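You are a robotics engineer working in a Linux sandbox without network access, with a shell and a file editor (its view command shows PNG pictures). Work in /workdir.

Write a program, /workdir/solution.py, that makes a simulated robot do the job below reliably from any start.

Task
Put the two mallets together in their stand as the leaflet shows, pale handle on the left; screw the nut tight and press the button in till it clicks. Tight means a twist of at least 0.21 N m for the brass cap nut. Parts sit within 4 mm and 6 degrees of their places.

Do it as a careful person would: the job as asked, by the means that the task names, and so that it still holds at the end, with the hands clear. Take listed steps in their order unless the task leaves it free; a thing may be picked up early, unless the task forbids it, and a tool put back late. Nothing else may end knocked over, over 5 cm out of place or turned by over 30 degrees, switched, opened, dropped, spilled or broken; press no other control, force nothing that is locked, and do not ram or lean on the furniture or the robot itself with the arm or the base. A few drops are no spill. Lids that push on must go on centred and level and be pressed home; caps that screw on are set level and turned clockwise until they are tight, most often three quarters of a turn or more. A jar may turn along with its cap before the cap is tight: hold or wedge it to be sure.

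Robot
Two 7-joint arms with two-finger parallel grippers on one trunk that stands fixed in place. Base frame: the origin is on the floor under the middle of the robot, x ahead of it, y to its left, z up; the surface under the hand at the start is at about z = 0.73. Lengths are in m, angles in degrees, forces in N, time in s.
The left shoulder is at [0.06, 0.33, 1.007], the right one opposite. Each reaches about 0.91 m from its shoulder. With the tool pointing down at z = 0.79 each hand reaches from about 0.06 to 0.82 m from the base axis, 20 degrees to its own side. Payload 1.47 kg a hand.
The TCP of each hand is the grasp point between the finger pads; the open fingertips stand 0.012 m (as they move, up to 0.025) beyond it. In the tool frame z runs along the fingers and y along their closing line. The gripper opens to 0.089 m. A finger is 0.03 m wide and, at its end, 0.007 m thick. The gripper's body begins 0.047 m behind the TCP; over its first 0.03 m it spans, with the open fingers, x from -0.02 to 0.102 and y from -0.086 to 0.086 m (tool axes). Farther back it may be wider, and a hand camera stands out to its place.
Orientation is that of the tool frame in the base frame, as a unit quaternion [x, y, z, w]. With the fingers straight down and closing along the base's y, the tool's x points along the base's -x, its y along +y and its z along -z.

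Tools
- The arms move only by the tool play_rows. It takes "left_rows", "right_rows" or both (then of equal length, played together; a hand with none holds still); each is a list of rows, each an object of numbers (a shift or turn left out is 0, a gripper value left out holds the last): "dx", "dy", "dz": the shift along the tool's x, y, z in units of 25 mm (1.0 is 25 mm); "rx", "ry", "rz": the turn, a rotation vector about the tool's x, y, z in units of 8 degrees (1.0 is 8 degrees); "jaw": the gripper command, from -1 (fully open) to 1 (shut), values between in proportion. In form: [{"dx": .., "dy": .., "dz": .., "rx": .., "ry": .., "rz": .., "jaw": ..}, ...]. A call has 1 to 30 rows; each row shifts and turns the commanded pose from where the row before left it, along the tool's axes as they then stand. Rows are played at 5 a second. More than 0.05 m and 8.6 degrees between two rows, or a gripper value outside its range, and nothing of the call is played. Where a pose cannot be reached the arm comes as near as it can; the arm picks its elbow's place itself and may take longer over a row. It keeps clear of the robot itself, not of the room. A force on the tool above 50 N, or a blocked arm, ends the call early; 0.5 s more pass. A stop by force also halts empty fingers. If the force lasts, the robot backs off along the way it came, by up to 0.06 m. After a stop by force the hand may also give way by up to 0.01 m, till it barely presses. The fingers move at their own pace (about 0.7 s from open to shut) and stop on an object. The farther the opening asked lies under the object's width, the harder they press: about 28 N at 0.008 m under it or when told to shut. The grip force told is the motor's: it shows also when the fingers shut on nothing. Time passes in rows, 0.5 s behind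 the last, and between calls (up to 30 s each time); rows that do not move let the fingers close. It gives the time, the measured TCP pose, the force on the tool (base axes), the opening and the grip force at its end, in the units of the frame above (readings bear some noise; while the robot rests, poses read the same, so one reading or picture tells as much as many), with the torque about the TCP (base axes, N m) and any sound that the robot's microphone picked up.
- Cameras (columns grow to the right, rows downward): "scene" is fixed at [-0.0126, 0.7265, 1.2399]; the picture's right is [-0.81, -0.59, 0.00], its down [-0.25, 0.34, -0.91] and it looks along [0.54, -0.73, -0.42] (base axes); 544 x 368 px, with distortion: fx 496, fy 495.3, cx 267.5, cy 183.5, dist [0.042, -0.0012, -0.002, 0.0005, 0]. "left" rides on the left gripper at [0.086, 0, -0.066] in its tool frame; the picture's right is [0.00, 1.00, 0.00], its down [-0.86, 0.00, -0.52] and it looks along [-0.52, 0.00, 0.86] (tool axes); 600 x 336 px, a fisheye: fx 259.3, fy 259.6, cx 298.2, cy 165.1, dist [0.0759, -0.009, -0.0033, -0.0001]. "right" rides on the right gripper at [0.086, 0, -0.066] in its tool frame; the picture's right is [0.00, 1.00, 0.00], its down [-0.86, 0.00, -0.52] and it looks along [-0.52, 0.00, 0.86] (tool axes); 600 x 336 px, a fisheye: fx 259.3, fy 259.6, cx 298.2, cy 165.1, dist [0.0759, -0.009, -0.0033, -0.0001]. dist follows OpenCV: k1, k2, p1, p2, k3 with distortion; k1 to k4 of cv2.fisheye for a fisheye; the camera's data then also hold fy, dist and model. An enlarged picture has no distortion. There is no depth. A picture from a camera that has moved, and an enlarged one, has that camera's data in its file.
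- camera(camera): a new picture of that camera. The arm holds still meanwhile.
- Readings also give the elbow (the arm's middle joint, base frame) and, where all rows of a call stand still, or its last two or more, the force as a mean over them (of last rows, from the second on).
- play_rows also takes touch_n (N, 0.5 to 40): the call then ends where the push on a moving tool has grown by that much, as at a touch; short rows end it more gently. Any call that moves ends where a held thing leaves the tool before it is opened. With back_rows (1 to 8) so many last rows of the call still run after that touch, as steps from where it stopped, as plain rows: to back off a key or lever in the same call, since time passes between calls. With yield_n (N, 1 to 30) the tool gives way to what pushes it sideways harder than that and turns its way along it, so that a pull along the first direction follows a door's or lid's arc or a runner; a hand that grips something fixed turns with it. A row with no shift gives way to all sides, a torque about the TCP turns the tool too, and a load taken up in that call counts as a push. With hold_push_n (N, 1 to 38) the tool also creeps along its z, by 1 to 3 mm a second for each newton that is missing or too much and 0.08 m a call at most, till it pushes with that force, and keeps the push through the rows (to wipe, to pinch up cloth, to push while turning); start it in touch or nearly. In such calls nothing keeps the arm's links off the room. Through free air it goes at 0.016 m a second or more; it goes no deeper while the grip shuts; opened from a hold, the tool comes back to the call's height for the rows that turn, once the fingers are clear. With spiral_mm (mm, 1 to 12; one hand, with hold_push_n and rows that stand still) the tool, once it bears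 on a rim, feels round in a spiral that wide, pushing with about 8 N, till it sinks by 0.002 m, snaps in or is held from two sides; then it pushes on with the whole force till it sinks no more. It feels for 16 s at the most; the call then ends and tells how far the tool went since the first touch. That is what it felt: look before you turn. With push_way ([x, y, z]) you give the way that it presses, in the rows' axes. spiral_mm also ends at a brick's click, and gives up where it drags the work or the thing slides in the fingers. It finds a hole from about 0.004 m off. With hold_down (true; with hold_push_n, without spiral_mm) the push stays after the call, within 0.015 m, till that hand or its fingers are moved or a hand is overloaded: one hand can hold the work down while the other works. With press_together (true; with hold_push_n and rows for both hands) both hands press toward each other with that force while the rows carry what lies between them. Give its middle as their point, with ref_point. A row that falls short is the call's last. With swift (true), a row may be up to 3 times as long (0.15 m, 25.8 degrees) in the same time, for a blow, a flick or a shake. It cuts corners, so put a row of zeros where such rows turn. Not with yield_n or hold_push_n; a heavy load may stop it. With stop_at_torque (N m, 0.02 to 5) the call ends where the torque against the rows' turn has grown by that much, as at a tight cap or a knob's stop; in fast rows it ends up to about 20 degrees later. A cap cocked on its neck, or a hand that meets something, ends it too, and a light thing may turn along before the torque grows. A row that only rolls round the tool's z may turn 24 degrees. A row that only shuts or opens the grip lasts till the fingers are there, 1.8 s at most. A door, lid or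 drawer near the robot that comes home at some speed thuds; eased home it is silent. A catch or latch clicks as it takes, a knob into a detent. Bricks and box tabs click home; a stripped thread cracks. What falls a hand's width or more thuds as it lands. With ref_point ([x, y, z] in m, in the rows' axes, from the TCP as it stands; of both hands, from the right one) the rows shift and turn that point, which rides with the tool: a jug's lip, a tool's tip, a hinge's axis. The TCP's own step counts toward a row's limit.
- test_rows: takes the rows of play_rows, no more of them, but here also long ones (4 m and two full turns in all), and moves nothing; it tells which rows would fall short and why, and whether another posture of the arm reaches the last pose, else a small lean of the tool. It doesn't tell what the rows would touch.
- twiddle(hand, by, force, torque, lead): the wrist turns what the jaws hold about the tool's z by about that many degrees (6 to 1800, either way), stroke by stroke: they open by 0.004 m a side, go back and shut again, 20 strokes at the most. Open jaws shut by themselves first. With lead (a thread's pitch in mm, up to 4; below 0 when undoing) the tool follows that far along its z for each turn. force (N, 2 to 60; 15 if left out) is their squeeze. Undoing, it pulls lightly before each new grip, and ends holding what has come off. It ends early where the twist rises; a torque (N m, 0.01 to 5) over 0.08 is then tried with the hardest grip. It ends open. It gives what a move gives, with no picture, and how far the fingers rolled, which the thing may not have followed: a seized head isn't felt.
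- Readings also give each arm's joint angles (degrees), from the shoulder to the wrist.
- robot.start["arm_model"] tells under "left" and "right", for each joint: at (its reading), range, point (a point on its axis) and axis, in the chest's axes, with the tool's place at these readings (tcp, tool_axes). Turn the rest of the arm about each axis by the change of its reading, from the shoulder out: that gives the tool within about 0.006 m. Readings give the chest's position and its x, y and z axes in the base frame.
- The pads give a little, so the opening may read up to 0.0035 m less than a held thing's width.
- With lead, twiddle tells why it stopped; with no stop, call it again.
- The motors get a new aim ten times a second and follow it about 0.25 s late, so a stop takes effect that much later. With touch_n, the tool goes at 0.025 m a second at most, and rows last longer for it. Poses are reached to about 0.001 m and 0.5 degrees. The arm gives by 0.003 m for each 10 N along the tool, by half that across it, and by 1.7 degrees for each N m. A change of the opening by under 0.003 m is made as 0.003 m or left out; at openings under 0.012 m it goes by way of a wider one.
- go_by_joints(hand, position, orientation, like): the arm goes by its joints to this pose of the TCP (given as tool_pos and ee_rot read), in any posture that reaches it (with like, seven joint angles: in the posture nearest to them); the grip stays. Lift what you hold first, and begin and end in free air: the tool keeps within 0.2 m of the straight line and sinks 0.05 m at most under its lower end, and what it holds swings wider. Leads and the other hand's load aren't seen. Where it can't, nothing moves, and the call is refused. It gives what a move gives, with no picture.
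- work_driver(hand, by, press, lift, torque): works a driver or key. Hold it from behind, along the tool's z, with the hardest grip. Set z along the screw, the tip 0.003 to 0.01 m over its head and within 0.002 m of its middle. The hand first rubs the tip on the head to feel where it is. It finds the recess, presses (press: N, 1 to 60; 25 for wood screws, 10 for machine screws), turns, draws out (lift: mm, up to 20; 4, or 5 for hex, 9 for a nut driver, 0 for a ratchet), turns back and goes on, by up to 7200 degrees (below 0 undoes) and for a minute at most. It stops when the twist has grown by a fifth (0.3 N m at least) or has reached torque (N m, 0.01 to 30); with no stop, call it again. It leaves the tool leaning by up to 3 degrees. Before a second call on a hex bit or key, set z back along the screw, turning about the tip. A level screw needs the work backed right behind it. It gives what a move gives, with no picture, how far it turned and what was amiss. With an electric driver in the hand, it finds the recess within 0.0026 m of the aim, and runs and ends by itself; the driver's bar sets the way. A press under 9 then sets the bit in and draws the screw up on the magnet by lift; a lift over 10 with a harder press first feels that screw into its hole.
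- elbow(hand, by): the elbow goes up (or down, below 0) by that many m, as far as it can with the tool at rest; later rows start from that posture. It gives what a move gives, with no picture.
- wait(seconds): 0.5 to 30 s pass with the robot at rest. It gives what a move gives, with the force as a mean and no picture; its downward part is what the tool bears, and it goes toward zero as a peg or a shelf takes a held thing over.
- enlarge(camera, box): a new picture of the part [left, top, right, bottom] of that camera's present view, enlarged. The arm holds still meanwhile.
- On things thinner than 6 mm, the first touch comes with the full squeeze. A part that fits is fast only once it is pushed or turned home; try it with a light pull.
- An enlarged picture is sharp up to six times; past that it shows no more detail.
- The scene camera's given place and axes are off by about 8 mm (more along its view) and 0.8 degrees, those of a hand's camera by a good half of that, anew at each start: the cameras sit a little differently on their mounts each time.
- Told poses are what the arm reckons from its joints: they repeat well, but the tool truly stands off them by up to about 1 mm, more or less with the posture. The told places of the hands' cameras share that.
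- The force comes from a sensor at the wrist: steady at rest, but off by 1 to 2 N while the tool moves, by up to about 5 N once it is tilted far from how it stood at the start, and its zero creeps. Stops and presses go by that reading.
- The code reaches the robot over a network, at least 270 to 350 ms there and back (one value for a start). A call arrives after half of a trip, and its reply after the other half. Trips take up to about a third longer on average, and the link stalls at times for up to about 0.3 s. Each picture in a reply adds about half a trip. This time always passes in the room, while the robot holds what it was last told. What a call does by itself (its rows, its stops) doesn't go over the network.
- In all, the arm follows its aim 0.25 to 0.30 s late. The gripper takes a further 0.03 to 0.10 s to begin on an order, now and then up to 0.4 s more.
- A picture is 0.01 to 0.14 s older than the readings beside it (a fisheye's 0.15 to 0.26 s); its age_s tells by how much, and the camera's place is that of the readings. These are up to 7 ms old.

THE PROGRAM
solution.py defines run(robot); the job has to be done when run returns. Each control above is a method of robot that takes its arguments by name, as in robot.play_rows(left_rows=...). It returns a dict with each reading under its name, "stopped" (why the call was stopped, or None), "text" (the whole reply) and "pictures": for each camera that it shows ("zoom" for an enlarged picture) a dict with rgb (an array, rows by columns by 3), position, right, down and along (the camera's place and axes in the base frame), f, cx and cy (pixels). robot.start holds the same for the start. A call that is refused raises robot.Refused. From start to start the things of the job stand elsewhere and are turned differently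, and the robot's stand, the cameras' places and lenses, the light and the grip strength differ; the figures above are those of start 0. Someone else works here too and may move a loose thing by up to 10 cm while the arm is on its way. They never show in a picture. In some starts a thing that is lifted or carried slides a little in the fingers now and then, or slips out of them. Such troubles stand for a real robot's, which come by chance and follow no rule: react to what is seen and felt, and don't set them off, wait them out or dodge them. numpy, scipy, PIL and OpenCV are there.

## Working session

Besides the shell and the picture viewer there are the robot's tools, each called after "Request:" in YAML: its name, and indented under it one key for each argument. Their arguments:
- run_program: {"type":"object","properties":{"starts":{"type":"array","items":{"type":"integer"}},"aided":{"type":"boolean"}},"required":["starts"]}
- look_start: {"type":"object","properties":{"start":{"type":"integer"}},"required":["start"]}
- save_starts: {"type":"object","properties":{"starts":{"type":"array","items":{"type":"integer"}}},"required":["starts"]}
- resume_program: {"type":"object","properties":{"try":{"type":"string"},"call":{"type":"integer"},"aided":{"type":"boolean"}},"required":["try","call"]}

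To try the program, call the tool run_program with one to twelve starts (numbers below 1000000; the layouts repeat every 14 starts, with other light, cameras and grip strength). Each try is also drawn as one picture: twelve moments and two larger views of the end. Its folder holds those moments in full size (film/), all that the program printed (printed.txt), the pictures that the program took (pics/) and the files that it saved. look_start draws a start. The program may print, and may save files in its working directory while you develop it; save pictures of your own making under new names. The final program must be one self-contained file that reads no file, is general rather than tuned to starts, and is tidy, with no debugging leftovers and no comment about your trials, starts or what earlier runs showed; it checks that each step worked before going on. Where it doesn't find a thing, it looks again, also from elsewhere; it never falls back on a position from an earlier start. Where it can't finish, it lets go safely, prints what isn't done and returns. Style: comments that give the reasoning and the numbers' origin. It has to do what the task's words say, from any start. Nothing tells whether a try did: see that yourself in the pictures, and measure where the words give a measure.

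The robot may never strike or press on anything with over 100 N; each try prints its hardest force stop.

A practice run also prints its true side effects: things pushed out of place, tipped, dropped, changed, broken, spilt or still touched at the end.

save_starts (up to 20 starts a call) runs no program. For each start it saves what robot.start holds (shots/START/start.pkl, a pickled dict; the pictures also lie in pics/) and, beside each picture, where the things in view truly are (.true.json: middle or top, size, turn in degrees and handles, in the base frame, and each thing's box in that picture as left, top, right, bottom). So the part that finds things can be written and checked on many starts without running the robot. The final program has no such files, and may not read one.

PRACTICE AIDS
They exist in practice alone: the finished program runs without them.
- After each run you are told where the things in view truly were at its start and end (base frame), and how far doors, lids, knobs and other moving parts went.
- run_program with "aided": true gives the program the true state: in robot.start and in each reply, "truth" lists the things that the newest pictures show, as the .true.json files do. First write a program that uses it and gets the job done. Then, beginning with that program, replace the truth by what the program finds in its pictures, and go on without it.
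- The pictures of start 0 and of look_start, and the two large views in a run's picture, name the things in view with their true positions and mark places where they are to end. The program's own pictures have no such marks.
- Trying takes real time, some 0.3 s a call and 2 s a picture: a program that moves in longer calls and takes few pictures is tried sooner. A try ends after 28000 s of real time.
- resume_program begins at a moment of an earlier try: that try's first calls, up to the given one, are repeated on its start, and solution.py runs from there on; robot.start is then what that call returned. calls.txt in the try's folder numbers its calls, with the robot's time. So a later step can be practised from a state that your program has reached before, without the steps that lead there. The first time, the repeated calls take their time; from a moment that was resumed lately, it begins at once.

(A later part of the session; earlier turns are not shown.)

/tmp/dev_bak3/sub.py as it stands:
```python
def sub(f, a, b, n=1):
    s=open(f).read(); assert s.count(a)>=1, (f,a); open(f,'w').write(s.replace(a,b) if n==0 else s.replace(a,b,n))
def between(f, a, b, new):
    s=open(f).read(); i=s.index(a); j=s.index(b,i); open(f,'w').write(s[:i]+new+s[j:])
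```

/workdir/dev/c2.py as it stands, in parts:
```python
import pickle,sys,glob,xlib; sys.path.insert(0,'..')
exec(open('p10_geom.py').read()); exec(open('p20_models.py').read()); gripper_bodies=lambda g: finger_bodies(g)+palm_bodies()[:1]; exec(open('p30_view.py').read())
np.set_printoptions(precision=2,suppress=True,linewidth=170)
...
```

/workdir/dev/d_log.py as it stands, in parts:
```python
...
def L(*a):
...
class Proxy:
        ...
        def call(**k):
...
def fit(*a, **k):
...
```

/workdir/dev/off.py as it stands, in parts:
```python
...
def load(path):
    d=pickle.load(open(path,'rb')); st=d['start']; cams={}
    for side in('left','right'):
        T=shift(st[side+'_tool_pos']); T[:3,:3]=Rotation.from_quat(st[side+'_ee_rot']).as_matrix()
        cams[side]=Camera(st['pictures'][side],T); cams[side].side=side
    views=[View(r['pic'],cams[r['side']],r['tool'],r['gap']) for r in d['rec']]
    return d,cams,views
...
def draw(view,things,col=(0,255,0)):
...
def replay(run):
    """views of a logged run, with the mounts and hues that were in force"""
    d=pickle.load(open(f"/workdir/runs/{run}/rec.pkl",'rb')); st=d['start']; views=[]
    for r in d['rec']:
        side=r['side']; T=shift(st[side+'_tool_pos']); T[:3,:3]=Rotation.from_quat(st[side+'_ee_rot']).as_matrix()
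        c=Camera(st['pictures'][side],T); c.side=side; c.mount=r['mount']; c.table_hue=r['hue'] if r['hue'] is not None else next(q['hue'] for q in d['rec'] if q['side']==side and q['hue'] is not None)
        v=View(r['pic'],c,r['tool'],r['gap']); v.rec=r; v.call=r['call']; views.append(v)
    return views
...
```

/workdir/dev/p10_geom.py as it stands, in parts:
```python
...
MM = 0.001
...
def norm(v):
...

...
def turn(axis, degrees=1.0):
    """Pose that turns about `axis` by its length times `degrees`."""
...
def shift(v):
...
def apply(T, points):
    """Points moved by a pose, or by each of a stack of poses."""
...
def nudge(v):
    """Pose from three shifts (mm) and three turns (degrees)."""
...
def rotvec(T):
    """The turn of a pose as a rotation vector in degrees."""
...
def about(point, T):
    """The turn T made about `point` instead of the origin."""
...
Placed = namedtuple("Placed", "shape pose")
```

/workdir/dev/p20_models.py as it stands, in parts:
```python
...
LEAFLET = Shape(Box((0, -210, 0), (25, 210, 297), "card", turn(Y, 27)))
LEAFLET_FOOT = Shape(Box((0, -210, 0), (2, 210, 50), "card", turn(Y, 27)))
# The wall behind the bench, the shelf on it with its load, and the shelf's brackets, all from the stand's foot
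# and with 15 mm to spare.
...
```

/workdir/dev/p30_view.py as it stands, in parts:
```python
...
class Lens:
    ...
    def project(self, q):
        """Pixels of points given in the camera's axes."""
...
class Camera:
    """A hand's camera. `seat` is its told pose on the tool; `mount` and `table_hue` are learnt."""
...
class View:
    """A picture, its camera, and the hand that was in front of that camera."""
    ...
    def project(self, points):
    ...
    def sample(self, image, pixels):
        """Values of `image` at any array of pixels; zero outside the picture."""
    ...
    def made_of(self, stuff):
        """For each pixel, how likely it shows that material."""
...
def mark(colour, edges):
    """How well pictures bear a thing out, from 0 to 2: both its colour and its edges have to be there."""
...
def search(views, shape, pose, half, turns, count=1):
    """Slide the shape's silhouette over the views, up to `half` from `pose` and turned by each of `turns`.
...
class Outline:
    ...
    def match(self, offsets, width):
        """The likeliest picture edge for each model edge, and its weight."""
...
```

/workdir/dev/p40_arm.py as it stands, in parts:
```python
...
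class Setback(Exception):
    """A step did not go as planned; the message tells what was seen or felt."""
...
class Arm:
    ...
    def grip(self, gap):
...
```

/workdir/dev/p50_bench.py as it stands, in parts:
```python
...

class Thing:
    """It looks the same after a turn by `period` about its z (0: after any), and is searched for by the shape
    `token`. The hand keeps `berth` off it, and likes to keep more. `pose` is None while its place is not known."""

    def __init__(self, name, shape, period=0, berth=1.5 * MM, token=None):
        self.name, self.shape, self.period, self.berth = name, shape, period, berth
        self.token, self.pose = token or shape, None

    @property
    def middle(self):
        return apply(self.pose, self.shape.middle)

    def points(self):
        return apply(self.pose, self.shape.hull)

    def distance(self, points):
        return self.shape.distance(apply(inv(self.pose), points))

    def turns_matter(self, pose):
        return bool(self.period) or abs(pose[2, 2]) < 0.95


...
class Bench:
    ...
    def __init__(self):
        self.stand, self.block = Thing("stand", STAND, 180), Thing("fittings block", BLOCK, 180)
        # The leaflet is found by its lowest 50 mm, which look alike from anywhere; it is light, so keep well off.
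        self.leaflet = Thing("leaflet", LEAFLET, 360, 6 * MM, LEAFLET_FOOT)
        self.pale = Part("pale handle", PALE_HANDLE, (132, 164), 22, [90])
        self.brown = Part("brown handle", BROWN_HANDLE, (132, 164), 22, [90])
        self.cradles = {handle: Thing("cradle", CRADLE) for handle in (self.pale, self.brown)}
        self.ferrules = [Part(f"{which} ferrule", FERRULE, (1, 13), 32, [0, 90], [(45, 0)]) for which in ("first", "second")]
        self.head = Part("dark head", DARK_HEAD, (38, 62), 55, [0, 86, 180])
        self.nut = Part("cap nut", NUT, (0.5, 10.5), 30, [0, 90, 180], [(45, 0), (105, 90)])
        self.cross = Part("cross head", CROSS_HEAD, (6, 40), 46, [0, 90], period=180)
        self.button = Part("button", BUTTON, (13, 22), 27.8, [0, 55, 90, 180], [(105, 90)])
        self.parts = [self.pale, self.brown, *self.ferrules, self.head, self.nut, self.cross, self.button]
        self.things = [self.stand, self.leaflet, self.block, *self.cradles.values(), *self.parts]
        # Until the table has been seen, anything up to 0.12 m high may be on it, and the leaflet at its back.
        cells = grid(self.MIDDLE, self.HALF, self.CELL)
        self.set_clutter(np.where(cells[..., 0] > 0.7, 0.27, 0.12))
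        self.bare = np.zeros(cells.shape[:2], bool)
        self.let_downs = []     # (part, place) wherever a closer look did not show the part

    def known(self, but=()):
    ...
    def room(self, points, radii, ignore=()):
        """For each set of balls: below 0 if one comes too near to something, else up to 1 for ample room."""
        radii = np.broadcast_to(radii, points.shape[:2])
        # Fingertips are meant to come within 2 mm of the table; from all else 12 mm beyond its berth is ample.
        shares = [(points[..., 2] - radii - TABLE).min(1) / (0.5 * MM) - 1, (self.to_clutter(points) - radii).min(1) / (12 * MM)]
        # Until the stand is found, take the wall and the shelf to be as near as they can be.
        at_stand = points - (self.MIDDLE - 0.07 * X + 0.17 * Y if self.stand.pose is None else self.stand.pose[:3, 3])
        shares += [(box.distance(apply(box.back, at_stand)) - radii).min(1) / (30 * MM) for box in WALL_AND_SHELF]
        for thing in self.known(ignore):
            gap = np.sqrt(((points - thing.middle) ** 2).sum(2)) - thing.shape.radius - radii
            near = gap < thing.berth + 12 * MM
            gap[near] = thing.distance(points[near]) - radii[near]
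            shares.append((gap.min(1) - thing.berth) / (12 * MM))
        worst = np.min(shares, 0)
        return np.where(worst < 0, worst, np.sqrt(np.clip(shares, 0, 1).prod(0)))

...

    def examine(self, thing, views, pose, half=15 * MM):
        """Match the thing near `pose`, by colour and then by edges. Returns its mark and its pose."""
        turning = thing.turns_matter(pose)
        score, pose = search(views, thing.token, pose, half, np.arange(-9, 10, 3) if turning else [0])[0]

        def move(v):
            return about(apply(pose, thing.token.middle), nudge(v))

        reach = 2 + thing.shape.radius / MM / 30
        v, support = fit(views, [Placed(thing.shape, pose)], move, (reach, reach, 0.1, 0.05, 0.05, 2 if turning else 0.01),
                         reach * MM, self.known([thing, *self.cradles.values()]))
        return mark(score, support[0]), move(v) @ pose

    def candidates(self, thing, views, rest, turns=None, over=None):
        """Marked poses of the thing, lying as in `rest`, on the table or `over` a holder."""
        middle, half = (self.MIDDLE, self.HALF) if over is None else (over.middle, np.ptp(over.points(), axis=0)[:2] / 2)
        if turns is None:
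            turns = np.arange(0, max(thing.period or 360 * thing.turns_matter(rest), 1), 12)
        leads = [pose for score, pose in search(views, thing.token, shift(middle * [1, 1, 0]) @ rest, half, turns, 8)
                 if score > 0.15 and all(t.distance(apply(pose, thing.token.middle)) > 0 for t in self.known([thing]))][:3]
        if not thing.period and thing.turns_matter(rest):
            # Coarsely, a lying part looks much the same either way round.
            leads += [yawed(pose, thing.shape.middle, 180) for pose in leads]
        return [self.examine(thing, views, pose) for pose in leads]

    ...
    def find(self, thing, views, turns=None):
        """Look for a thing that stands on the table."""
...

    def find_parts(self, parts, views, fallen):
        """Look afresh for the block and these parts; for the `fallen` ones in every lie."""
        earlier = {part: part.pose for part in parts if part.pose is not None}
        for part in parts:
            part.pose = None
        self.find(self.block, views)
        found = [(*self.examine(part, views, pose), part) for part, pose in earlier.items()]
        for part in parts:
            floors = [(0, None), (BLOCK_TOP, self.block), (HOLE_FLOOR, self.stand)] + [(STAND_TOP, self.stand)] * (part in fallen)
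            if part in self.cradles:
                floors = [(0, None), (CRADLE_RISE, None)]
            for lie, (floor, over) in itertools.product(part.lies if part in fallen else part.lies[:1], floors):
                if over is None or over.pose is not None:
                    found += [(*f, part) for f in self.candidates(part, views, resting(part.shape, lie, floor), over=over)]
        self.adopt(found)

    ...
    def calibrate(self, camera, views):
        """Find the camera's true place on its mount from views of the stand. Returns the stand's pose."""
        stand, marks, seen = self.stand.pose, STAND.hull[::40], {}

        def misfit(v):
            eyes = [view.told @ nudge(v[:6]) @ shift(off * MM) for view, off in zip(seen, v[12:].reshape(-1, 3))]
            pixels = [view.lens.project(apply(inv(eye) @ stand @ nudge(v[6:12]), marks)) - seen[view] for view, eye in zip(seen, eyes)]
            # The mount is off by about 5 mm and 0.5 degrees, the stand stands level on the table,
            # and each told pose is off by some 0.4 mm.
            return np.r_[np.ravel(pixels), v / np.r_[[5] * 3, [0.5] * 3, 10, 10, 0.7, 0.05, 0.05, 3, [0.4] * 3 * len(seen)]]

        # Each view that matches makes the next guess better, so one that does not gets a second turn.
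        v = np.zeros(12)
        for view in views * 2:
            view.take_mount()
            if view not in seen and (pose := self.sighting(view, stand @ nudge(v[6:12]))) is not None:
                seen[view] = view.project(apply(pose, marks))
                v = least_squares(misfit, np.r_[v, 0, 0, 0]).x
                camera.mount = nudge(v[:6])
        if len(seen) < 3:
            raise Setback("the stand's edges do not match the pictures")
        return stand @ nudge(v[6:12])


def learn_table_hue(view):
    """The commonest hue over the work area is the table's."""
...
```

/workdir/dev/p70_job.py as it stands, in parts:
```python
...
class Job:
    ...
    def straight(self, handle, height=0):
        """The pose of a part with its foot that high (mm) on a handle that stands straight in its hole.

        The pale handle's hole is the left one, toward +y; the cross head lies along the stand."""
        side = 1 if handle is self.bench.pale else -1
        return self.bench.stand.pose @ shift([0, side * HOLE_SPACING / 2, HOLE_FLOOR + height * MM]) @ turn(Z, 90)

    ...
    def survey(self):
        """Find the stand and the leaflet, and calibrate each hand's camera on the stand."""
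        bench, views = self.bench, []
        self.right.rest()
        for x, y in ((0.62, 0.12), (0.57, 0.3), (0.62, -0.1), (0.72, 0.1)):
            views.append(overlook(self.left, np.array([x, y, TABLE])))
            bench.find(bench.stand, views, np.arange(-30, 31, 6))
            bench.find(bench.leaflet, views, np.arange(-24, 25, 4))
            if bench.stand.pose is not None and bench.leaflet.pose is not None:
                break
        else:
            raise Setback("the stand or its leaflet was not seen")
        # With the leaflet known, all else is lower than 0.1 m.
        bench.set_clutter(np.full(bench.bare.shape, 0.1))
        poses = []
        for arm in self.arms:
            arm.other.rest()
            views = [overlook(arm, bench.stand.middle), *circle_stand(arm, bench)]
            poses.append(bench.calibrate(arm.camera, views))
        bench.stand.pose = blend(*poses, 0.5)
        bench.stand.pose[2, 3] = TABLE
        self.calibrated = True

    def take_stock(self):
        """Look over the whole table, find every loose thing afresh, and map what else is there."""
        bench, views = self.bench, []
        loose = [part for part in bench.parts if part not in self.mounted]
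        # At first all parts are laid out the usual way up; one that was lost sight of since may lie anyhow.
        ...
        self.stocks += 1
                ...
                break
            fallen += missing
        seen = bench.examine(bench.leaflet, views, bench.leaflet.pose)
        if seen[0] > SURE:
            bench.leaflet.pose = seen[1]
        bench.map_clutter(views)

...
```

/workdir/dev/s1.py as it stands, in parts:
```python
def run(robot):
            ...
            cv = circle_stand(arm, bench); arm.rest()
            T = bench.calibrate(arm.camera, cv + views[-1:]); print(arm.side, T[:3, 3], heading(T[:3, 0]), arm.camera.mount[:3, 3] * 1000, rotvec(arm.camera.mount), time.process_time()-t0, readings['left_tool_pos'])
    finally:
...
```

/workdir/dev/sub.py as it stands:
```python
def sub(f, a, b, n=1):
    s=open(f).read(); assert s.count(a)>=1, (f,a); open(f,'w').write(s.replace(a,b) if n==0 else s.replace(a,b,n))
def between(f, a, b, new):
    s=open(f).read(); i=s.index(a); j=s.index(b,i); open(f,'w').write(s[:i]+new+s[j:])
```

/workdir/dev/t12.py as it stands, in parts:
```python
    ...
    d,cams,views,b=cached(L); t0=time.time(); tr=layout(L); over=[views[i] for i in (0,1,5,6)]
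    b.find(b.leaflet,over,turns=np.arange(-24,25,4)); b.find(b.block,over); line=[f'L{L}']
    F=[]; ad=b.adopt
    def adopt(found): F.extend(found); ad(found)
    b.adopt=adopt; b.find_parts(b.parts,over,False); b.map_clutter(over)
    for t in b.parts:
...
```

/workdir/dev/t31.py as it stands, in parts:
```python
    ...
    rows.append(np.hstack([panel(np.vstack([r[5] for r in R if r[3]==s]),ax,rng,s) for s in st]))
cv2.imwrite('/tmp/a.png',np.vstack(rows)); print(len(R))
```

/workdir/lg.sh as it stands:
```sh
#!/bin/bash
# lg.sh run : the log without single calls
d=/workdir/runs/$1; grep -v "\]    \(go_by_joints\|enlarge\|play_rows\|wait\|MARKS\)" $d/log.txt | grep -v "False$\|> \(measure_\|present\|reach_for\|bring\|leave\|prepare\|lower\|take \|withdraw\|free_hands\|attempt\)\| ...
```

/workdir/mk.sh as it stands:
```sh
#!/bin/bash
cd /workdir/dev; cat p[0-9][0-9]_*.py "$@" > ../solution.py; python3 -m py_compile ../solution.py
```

```bash
cd /workdir/dev; python3 - <<'E'
from sub import *
f='p50_bench.py'
between(f,'class Thing:','    @property','''class Thing:
    """It looks the same after a turn by `period` about its z (0: after any). The hand keeps `berth` off it,
    and likes to keep more. `pose` is None while its place is not known."""

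    def __init__(self, name, shape, period=0, berth=1.5 * MM):
        self.name, self.shape, self.period, self.berth, self.pose = name, shape, period, berth, None

''')
sub(f,'''        # The leaflet is found by its lowest 50 mm, which look alike from anywhere; it is light, so keep well off.
        self.leaflet = Thing("leaflet", LEAFLET, 360, 6 * MM, LEAFLET_FOOT)
''','''        # The leaflet is light, so keep well off it.
        self.leaflet = Thing("leaflet", LEAFLET, 360, 6 * MM)
''')
between(f,'    def examine(self','    def candidates','''    def match(self, thing, views, pose):
        """Fit the thing's edges, moving it over the table from `pose`. Returns the share confirmed, and its pose."""
        def move(v):
            return about(apply(pose, thing.shape.middle), nudge(v))

        reach = 2 + thing.shape.radius / MM / 30
        v, support = fit(views, [Placed(thing.shape, pose)], move, (reach, reach, 0.1, 0.05, 0.05, 2 if thing.turns_matter(pose) else 0.01),
                         reach * MM, self.known([thing, *self.cradles.values()]))
        return support[0], move(v) @ pose

    def examine(self, thing, views, pose, half=15 * MM):
        """Match the thing near `pose`, by colour and then by edges. Returns its mark and its pose."""
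        colour, pose = search(views, thing.shape, pose, half, np.arange(-9, 10, 3) if thing.turns_matter(pose) else [0])[0]
        edges, pose = self.match(thing, views, pose)
        return mark(colour, edges), pose

''')
sub(f,'thing.token','thing.shape',0)
sub(f,'''    def find_parts(self''','''    def find_leaflet(self, views):
        """The colour of its lowest 50 mm, which look alike from anywhere, gives the line on which it stands.
        Where it stands along that line, its side edges tell."""
        def best(poses):
            return max((self.match(self.leaflet, views, pose) for pose in poses), key=lambda f: f[0])

        line = best(pose for _, pose in search(views, LEAFLET_FOOT, shift(self.MIDDLE), self.HALF, np.arange(-24, 25, 4), 4))[1]
        edges, pose = best(line @ shift(along * Y) for along in np.arange(-0.24, 0.25, 0.015))
        if edges > 0.55:
            self.leaflet.pose = pose

    def find_parts(self''')
f='p70_job.py'
sub(f,"bench.find(bench.leaflet, views, np.arange(-24, 25, 4))","bench.find_leaflet(views)")
between(f,"        seen = bench.examine(bench.leaflet","        bench.map_clutter","        bench.find_leaflet(views)\n")
E
cat > t34.py <<'E'
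# leaflet marks in the first views
from off import *
for run in sys.argv[1:]:
    d=pickle.load(open(f"/workdir/runs/{run}/rec.pkl",'rb')); st=d['start']; r=d['rec'][0]; last=d['rec'][-1]['poses']
    n=next(i for i,x in enumerate(d['rec']) if x['poses']['pale handle'] is not None); recs=d['rec'][n-5:n]; del d
    def cam(side):
        T=shift(st[side+'_tool_pos']); T[:3,:3]=Rotation.from_quat(st[side+'_ee_rot']).as_matrix(); return Camera(st['pictures'][side],T)
    v=View(r['pic'],cam('left'),r['tool'],r['gap']); learn_table_hue(v); b=Bench(); M=[]; m0=b.match
    b.find(b.stand,[v],np.arange(-30,31,6)); W=[]
    for x in recs:
        c=cam(x['side']); c.mount,c.table_hue=x['mount'],x['hue']; W.append(View(x['pic'],c,x['tool'],x['gap']))
    b.match=lambda *a:(M.append(m0(*a)),M[-1])[1]; out=[]
    for vs in ([v],W):
        t=time.time(); M.clear(); b.find_leaflet(vs); err=lambda p:round(norm((p-last['leaflet'])[:3,3])*1000)
        e,p=max(M,key=lambda f:f[0]); out.append(f'{e:.2f} err {err(p)} wrong {max(m for m,p in M if err(p)>30):.2f} {time.time()-t:.0f}s |')
    print(run,*out,flush=True)
E
OMP_NUM_THREADS=1 timeout 560 python3 t34.py $(ls -d ../runs/02[145]_*/ | xargs -n1 basename)
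```

```text
021_start1 0.81 err 5 wrong 0.69 1s | 0.66 err 1 wrong 0.44 6s |
021_start12 0.95 err 0 wrong 0.84 1s | 0.66 err 1 wrong 0.50 5s |
024_start2 0.85 err 3 wrong 0.72 1s | 0.68 err 0 wrong 0.45 5s |
024_start3 0.75 err 11 wrong 0.60 1s | 0.62 err 0 wrong 0.43 5s |
024_start4 0.82 err 11 wrong 0.69 1s | 0.66 err 0 wrong 0.54 6s |
024_start5 0.94 err 7 wrong 0.69 1s | 0.65 err 3 wrong 0.46 6s |
025_start0 0.73 err 5 wrong 0.68 1s | 0.54 err 1 wrong 0.42 6s |
025_start10 0.56 err 88 wrong 0.56 1s | 0.52 err 1 wrong 0.40 7s |
025_start11 0.94 err 8 wrong 0.78 1s | 0.68 err 1 wrong 0.53 6s |
025_start13 0.78 err 3 wrong 0.60 1s | 0.66 err 0 wrong 0.44 6s |
025_start6 0.82 err 13 wrong 0.71 2s | 0.66 err 0 wrong 0.51 6s |
025_start7 0.78 err 6 wrong 0.68 1s | 0.66 err 0 wrong 0.47 4s |
025_start8 0.90 err 4 wrong 0.80 1s | 0.70 err 1 wrong 0.54 4s |
025_start9 0.83 err 7 wrong 0.60 2s | 0.77 err 0 wrong 0.55 6s |
```

```bash
cd /workdir/dev; cat > t35.py <<'E'
from off import *
run='025_start10'
d=pickle.load(open(f"/workdir/runs/{run}/rec.pkl",'rb')); st=d['start']; last=d['rec'][-1]['poses']; r=d['rec'][0]
print([ (x['side'],np.round(x['mount'][:3,3]*1000,1),np.round(rotvec(x['mount']),2)) for x in d['rec'][-3:]])
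T=shift(st['left_tool_pos']); T[:3,:3]=Rotation.from_quat(st['left_ee_rot']).as_matrix(); c=Camera(st['pictures']['left'],T)
v=View(r['pic'],c,r['tool'],r['gap']); learn_table_hue(v); b=Bench(); b.find(b.stand,[v],np.arange(-30,31,6))
b.find_leaflet([v]); a=draw(v,[b.leaflet,b.stand]); e,b.leaflet.pose=b.match(b.leaflet,[v],last['leaflet']); print(e)
cv2.imwrite('/tmp/a.png',np.hstack([a,draw(v,[b.leaflet,b.stand])]))
E
OMP_NUM_THREADS=1 timeout 500 python3 t35.py
```

```text
[('right', array([1.9, 1.2, 0.2]), array([-0.29, -0.14, -0.29])), ('left', array([-0.3,  0.8, 10.8]), array([0.16, 0.26, 0.17])), ('left', array([-0.3,  0.8, 10.8]), array([0.16, 0.26, 0.17]))]
0.5222049232327408
```

View /tmp/a.png

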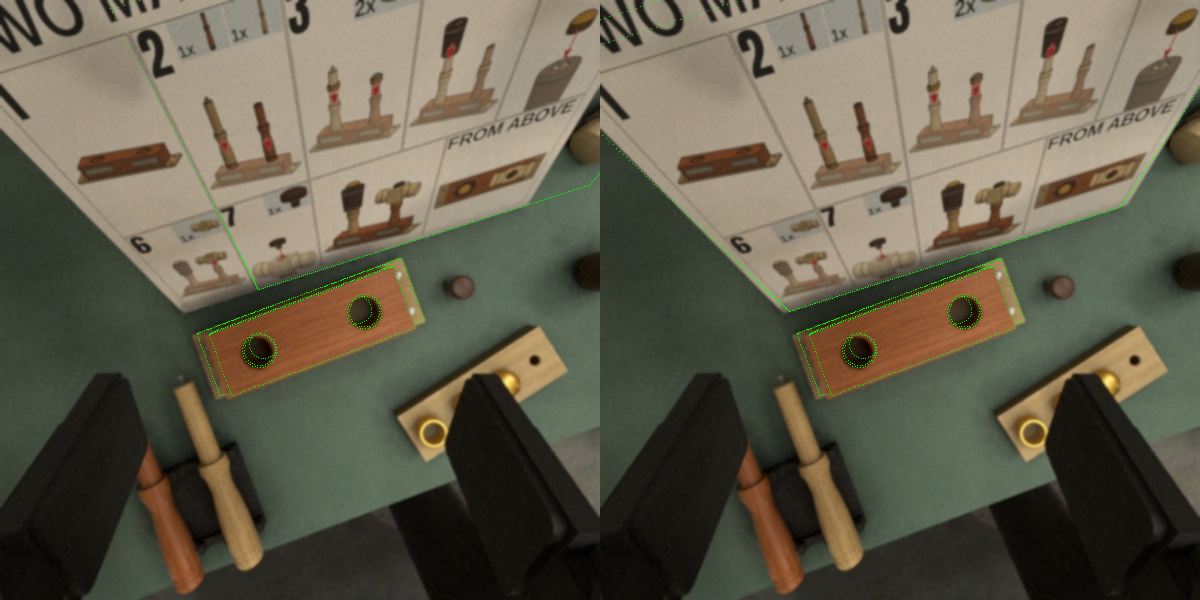

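```bash
cd /workdir/dev; python3 - <<'E'
from sub import *
f='p50_bench.py'
between(f,'    def find_leaflet','    def find_parts','''    def find_leaflet(self, views):
        """Its lowest 50 mm look alike from anywhere, and give the line on which it stands. Along that line
        it stands where its face covers the most card and the least table."""
        leads = search(views, LEAFLET_FOOT, shift(self.MIDDLE), self.HALF, np.arange(-24, 25, 4), 4)
        line = max((self.match(self.leaflet, views, pose) for _, pose in leads), key=lambda f: f[0])[1]
        poses = np.array([line @ shift(along * Y) for along in np.arange(-0.24, 0.25, 0.005)])
        face = apply(poses, LEAFLET_FACE)
        cover = sum(view.sample((view.made_of("card") - view.made_of("table")) * view.free, view.project(face)) for view in views)
        edges, pose = self.match(self.leaflet, views, poses[cover.sum(1).argmax()])
        # Seven tenths of the face are blank card; at least half of that has to have been seen.
        if cover.mean(1).max() > 0.35 and edges > 0.35:
            self.leaflet.pose = pose

''')
f='p20_models.py'
sub(f,'''# The wall behind the bench''','''LEAFLET_FACE = apply(turn(Y, 27), [(0, y * MM, z * MM) for y in range(-205, 210, 10) for z in range(5, 120, 10)])
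# The wall behind the bench''')
sub('t34.py','''e,p=max(M,key=lambda f:f[0]); out.append(f'{e:.2f} err {err(p)} wrong {max(m for m,p in M if err(p)>30):.2f} {time.time()-t:.0f}s |')''',
'''e,p=M[-1]; cv=sum(v.sample((v.made_of("card") - v.made_of("table")) * v.free, v.project(apply(p,LEAFLET_FACE))) for v in vs).mean(); out.append(f'{e:.2f} err {err(p)} cover {cv:.2f} {time.time()-t:.0f}s |')''')
E
OMP_NUM_THREADS=1 timeout 560 python3 t34.py $(ls -d ../runs/02[145]_*/ | xargs -n1 basename)
```

```text
021_start1 0.81 err 5 cover 0.68 0s | 0.66 err 1 cover 1.75 3s |
021_start12 0.95 err 0 cover 0.51 0s | 0.66 err 0 cover 2.08 2s |
024_start2 0.85 err 3 cover 0.60 0s | 0.68 err 0 cover 1.94 2s |
024_start3 0.75 err 11 cover 0.69 0s | 0.62 err 0 cover 2.31 2s |
024_start4 0.82 err 11 cover 0.65 0s | 0.66 err 0 cover 1.86 3s |
024_start5 0.94 err 7 cover 0.57 0s | 0.65 err 3 cover 2.22 3s |
025_start0 0.73 err 5 cover 0.68 0s | 0.54 err 1 cover 2.48 3s |
025_start10 0.52 err 1 cover 0.65 0s | 0.52 err 1 cover 2.31 2s |
025_start11 0.94 err 8 cover 0.67 0s | 0.68 err 1 cover 2.21 2s |
025_start13 0.78 err 3 cover 0.72 0s | 0.66 err 0 cover 2.04 2s |
025_start6 0.81 err 8 cover 0.63 0s | 0.66 err 0 cover 1.49 3s |
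025_start7 0.78 err 6 cover 0.69 0s | 0.66 err 0 cover 2.08 3s |
025_start8 0.90 err 4 cover 0.60 0s | 0.70 err 1 cover 1.99 3s |
025_start9 0.83 err 7 cover 0.71 0s | 0.77 err 0 cover 1.84 2s |
```

```bash
cd /workdir/dev; sed -i 's/b.find(b.leaflet,over,turns=np.arange(-24,25,4))/b.find_leaflet(over)/; s/b.parts,over,False/b.parts,over,[]/' t12.py; OMP_NUM_THREADS=1 timeout 560 python3 t12.py 0 1 2 3 4 5 6 7 8 9 11 12 13 2>&1 | cut -c1-200
```

```text
L0 pale 1.53(0.00)/0.8 brown 1.61(0.00)/0.9 first 1.50(0.84)/0.8 secon 1.48(0.84)/0.7 dark 1.37(0.00)/0.7 cap 1.49(1.14)/1.2 cross 1.41(0.65)/1.1 butto 1.49(0.53)/2.1 19s
L1 pale 1.63(0.00)/1.1 brown 1.62(0.00)/0.6 first 1.50(0.84)/1.5 secon 1.48(0.84)/1.2 dark 1.12(0.00)/1.5 cap 1.52(1.14)/0.8 cross 1.42(0.61)/0.6 butto 1.47(0.82)/0.8 22s
L2 pale 1.58(0.97)/0.7 brown 1.56(0.95)/1.1 first 1.29(0.90)/1.4 secon 1.28(0.90)/0.9 dark 1.43(0.00)/0.7 cap 1.52(1.05)/1.5 cross 1.48(0.61)/0.9 butto 1.65(0.54)/0.7 20s
L3 pale 1.46(0.77)/1.9 brown 1.52(0.83)/2.0 first 1.37(0.88)/1.2 secon 1.34(0.88)/1.3 dark 1.40(0.00)/1.3 cap 1.53(1.07)/1.8 cross 1.33(0.66)/0.5 butto 1.69(0.64)/1.1 19s
L4 pale 1.55(0.00)/1.4 brown 1.62(0.00)/0.8 first 1.28(0.88)/0.6 secon 1.25(0.88)/0.7 dark 1.28(0.00)/0.8 cap 1.35(1.00)/0.8 cross 1.39(0.63)/0.6 butto 1.49(0.54)/0.9 22s
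L5 pale 1.42(0.66)/0.9 brown 1.47(0.74)/0.6 first 1.20(0.94)/0.4 secon 1.18(0.94)/0.9 dark 1.38(0.00)/0.8 cap 1.33(0.98)/0.9 cross 1.35(0.55)/0.9 butto 1.66(0.64)/0.6 20s
L6 pale 1.40(0.78)/1.3 brown 1.36(0.00)/2.5 first 1.19(0.99)/1.2 secon 1.12(0.99)/1.7 dark 1.40(0.00)/0.8 cap 1.61(0.95)/1.3 cross 1.49(0.60)/1.0 butto 1.27(0.50)/1.7 23s
L7 pale 1.62(0.72)/0.6 brown 1.56(0.00)/0.4 first 1.44(0.84)/0.7 secon 1.40(0.84)/1.5 dark 1.35(0.00)/0.7 cap 1.27(1.16)/1.7 cross 1.34(0.62)/0.9 butto 1.48(0.48)/0.7 22s
L8 pale 1.69(0.77)/0.6 brown 1.65(0.00)/0.7 first 1.26(0.83)/0.7 secon 1.17(0.83)/0.3 dark 1.36(0.30)/1.1 cap 1.37(1.04)/1.4 cross 1.43(0.61)/0.7 butto 1.41(1.01)/0.6 19s
L9 pale 1.61(0.93)/1.1 brown 1.57(0.81)/1.2 first 1.53(0.88)/0.7 secon 1.53(0.88)/0.8 dark 1.36(0.00)/0.3 cap 1.55(1.16)/0.9 cross 1.45(0.58)/0.6 butto 1.55(0.51)/0.9 24s
L11 pale 1.63(0.00)/1.1 brown 1.55(0.86)/0.9 first 1.39(0.87)/0.3 secon 1.24(0.87)/0.8 dark 1.36(0.38)/0.7 cap 1.48(1.05)/0.6 cross 1.43(0.66)/0.5 butto 1.50(1.01)/0.9 19s
L12 pale 1.66(0.91)/2.0 brown 1.56(0.78)/1.5 first 1.34(0.95)/1.0 secon 1.20(0.95)/1.4 dark 1.42(0.28)/1.2 cap 1.45(1.04)/0.6 cross 1.38(0.62)/1.5 butto 1.44(1.07)/1.8 18s
L13 pale 1.59(0.00)/1.8 brown 1.58(0.77)/1.4 first 1.42(0.81)/1.3 secon 1.30(0.81)/2.0 dark 1.41(0.00)/0.7 cap 1.44(1.13)/3.0 cross 1.27(0.69)/2.7 butto 1.33(0.64)/1.1 23s
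```

```bash
cd /workdir; ./lg.sh 025_start8 150 | grep "SETBACK\|EVENT\|detour\|> do\|< prepare\|ROUTE\|head (\|nut (" | awk '!/\(\(/ || p; {p=p||/SETBACK/}' | cut -c1-140 | head -90
```

```text
[42 85s] < prepare plan(1.82 left tilt 15 at [-12.9 -0. 52.4])
[42 85s] < prepare plan(2.90 right tilt 45 at [-16.3 -0. 28.8])
[42 85s] < prepare plan(1.71 left tilt 0 at [-0. 0. 34.7])
[42 85s] > do pale handle
[42 85s] < prepare plan(1.60 left tilt 0 at [-148. -0. 17.4])
[64 154s] > do brown handle
[64 154s] < prepare plan(1.61 left tilt 0 at [-148. -0. 17.4])
[86 194s] > do first ferrule
[86 194s] < prepare plan(3.59 right tilt 45 at [-16.9 -0. 26.9])
[114 253s] > do second ferrule
[114 253s] < prepare plan(2.26 left tilt 0 at [-0. 0. 28.])
[138 296s] > do dark head
[138 296s] < prepare plan(1.76 left tilt 15 at [-12.9 -0. 52.4])
[142 307s] < SETBACK reach_for the dark head is not where it was seen
[168 355s] dark head (([0.7734, 0.0989, 0.7672]), 0, 0, ' err [-0.6 -1.1 0.2] tilt 0')
[168 355s] cap nut (([ 0.5679, -0.1005, 0.7586]), 0, 0, ' err [-0.1 -0.5 0.6] tilt 0')
[168 355s] cross head (([ 0.5768, -0.2509, 0.7531]), 9, 0, ' err [-0.2 0.1 0.1] tilt 0')
[168 355s] > do dark head
[168 355s] < prepare plan(1.77 left tilt 15 at [-12.9 -0. 52.4])
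[179 394s] EVENT play_rows left [0.7733 0.0997 0.8591] None stopped in row 4 (left hand): the held thing left the tool; the comman
[179 394s] < SETBACK take the dark head slipped out of the fingers
[203 437s] dark head (([0.7575, 0.0467, 0.7553]), -106, 86, ' err [ 0.5 -0.3 -0.7] tilt 86')
[203 437s] cap nut (([ 0.5679, -0.1001, 0.7586]), 0, 0, ' err [-0.1 -0.1 0.6] tilt 0')
[203 437s] cross head (([ 0.5772, -0.2508, 0.7531]), 9, 0, ' err [0.2 0.2 0.1] tilt 0')
[203 437s] > do dark head
[203 437s] < prepare plan(4.52 right tilt 26 at [-43.3 -0. 34.1])
[214 473s] ROUTE right [ 22. 65. 2. 44. 22. 56. 119.] [ 88. 35. -44. 103. 39. -6. -9.] 30 0.025 4 4.4s
[231 512s] > do cap nut
[231 512s] < prepare plan(2.00 left tilt 0 at [-0. 0. 27.6])
[245 541s] EVENT go_by_joints left [ 0.591 -0.1257 0.9527] thud stopped (left hand): the held thing left the tool; the commanded pose 
[245 541s] < SETBACK present the cap nut slipped out of the fingers
[273 594s] dark head (([0.6744, 0.229 , 0.9093]), 90, 0, ' err [-1.6 -1. 0.3] tilt 0')
[273 594s] cap nut (([ 0.6513, -0.1555, 0.7385]), 180, 180, ' err [0.3 0.5 0.5] tilt 180')
[273 594s] cross head (([ 0.5769, -0.2512, 0.753 ]), 9, 0, ' err [-0.1 -0.2 0. ] tilt 0')
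[273 594s] > do cap nut
[273 594s] > detour cap nut seat(cap nut [0.6744 0.2291 0.9541]) <class 'contextlib.nullcontext'> inf
[273 594s] < detour (plan(3.84 left tilt 30 at [ 0.3 0. 17.3]), seat(cap nut [0.5275 0.088 0.751 ]))
[296 664s] > detour cap nut seat(cap nut [0.6744 0.2291 0.9541]) <class 'contextlib.nullcontext'> inf
[296 664s] < detour (plan(0.49 left tilt 15 at [-5.3 0. 14.7]), seat(cap nut [0.53 0.088 0.7466]))
[317 712s] < prepare plan(1.92 left tilt 0 at [-0. 0. 27.6])
[326 731s] EVENT go_by_joints left [0.6119 0.1887 0.9702] thud stopped (left hand): the held thing left the tool; the commanded pose 
[326 731s] < SETBACK present the cap nut slipped out of the fingers
[351 779s] dark head (([0.6744, 0.229 , 0.9096]), 90, 0, ' err [-1.6 -1. 0.6] tilt 0')
[351 779s] cap nut (([0.6029, 0.0855, 0.7385]), 180, 180, ' err [ 0.9 -0.5 0.5] tilt 180')
[351 779s] cross head (([ 0.5771, -0.2513, 0.7531]), 9, 0, ' err [ 0.1 -0.3 0.1] tilt 0')
[351 779s] > do cap nut
[351 779s] > detour cap nut seat(cap nut [0.6744 0.229 0.9543]) <class 'contextlib.nullcontext'> inf
[351 779s] < detour (plan(3.78 left tilt 60 at [-4.2 0. 15.4]), seat(cap nut [0.5195 0.08 0.751 ]))
[381 860s] > detour cap nut seat(cap nut [0.6744 0.229 0.9543]) <class 'contextlib.nullcontext'> inf
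[381 860s] < detour (plan(0.41 left tilt 0 at [-5.5 -0. 17.1]), seat(cap nut [0.522 0.08 0.7466]))
[384 880s] < SETBACK reach_for the cap nut is not where it was seen
[410 929s] dark head (([0.6743, 0.2289, 0.9095]), 90, 0, ' err [-1.7 -1.1 0.5] tilt 0')
[410 929s] cap nut (([0.5521, 0.0766, 0.7385]), 180, 180, ' err [0.1 0.6 0.5] tilt 180')
[410 929s] cross head (([ 0.5776, -0.2509, 0.7531]), 9, 0, ' err [0.6 0.1 0.1] tilt 0')
[410 929s] > do cap nut
[410 929s] > detour cap nut seat(cap nut [0.6743 0.2289 0.9542]) <class 'contextlib.nullcontext'> inf
[410 929s] < detour (plan(3.71 left tilt 30 at [ 0.3 0. 17.3]), seat(cap nut [0.5275 0.152 0.751 ]))
[433 998s] > detour cap nut seat(cap nut [0.6743 0.2289 0.9542]) <class 'contextlib.nullcontext'> inf
[433 998s] < detour (plan(0.31 left tilt 0 at [-5.5 -0. 17.1]), seat(cap nut [0.53 0.152 0.7466]))
[446 1038s] EVENT go_by_joints left [0.5633 0.1341 0.9904] thud 
[447 1039s] EVENT go_by_joints left [0.5632 0.134 0.989 ] None stopped (left hand): the held thing left the tool; the commanded pose 
[447 1039s] < SETBACK present the cap nut slipped out of the fingers
[473 1088s] dark head (([0.6744, 0.2291, 0.9094]), 90, 0, ' err [-1.6 -0.9 0.4] tilt 0')
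[473 1088s] cap nut (([0.6214, 0.1128, 0.7386]), 0, 0, ' err [1.4 0.8 0.6] tilt 0')
[473 1088s] cross head (([ 0.5776, -0.2513, 0.7532]), 9, 0, ' err [ 0.6 -0.3 0.2] tilt 0')
[473 1088s] > do cap nut
[473 1088s] > detour cap nut seat(cap nut [0.6745 0.2292 0.9541]) <class 'contextlib.nullcontext'> inf
[473 1088s] < detour (plan(5.59 left tilt 60 at [-18.8 -0. 24.9]), seat(cap nut [0.536 0.088 0.736]))
[474 1121s] ROUTE left [-15. -18. -1. 133. 0. 34. 0.] [ 38. 40. -0. 128. 43. -51. -9.] 30 0.025 4 3.0s
[498 1161s] < prepare plan(1.92 left tilt 0 at [-0. 0. 27.6])
[537 1399s] > do cross head
[537 1399s] < prepare plan(2.90 right tilt 45 at [-16.3 -0. 28.8])
[551 1430s] EVENT play_rows right [ 0.5681 -0.2527 0.8291] None stopped in row 4 (right hand): the held thing left the tool; the comma
[551 1430s] < SETBACK take the cross head slipped out of the fingers
[579 1482s] dark head (([0.6743, 0.2288, 0.9095]), 90, 0, ' err [-0.7 -1.2 0.5] tilt 0')
[579 1482s] cap nut (([0.6743, 0.2287, 0.9556]), 90, 0, ' err [-0.7 -1.3 0.6] tilt 0')
[579 1482s] cross head (([ 0.5815, -0.2501, 0.7529]), 10, 0, ' err [ 0.5 -0.1 -0.1] tilt 0')
[579 1482s] > do cross head
[579 1482s] < prepare plan(2.89 right tilt 45 at [-16.3 -0. 28.8])
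[603 1552s] > do button
[603 1552s] < prepare plan(1.72 left tilt 0 at [ 0. -0. 34.7])
[653 1651s] EVENT play_rows left [0.6774 0.1087 0.9547] snap 
```

```bash
cd /workdir/dev; cat > d_drop.py <<'E'

# ---- development: let go of the load at random moments, to exercise the recovery
DROPS = Counter(); RNG = []
def _maybe(arm):
    if not RNG: RNG.append(np.random.default_rng(int(abs(arm.robot.start['left_tool_pos'][0]) * 1e6) + 7))
    if arm.load and arm.pose[2, 3] > 0.8 and DROPS[arm.load.name] < 1 and sum(DROPS.values()) < 5 and RNG[0].random() < {'dark head': .2, 'cross head': .2, 'pale handle': .15, 'brown handle': .15}.get(arm.load.name, .08):
        part, arm.load = arm.load, None; DROPS[part.name] += 1
        L('   EVENT INJECTED', part.name, apply(arm.pose @ arm.load_pose, part.shape.middle))
        arm.grip(part.width + 12 * MM); arm.call('wait', seconds=1)
        raise Setback(f'(injected) the {part.name} slipped')
def _wrap(name):
    f = getattr(Arm, name)
    def g(self, *a, **k):
        r = f(self, *a, **k)
        if not k: _maybe(self)
        return r
    setattr(Arm, name, g)
_wrap('swing'); _wrap('follow')
E
/workdir/mk.sh d_log.py d_drop.py
```

```text
(no output)
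```

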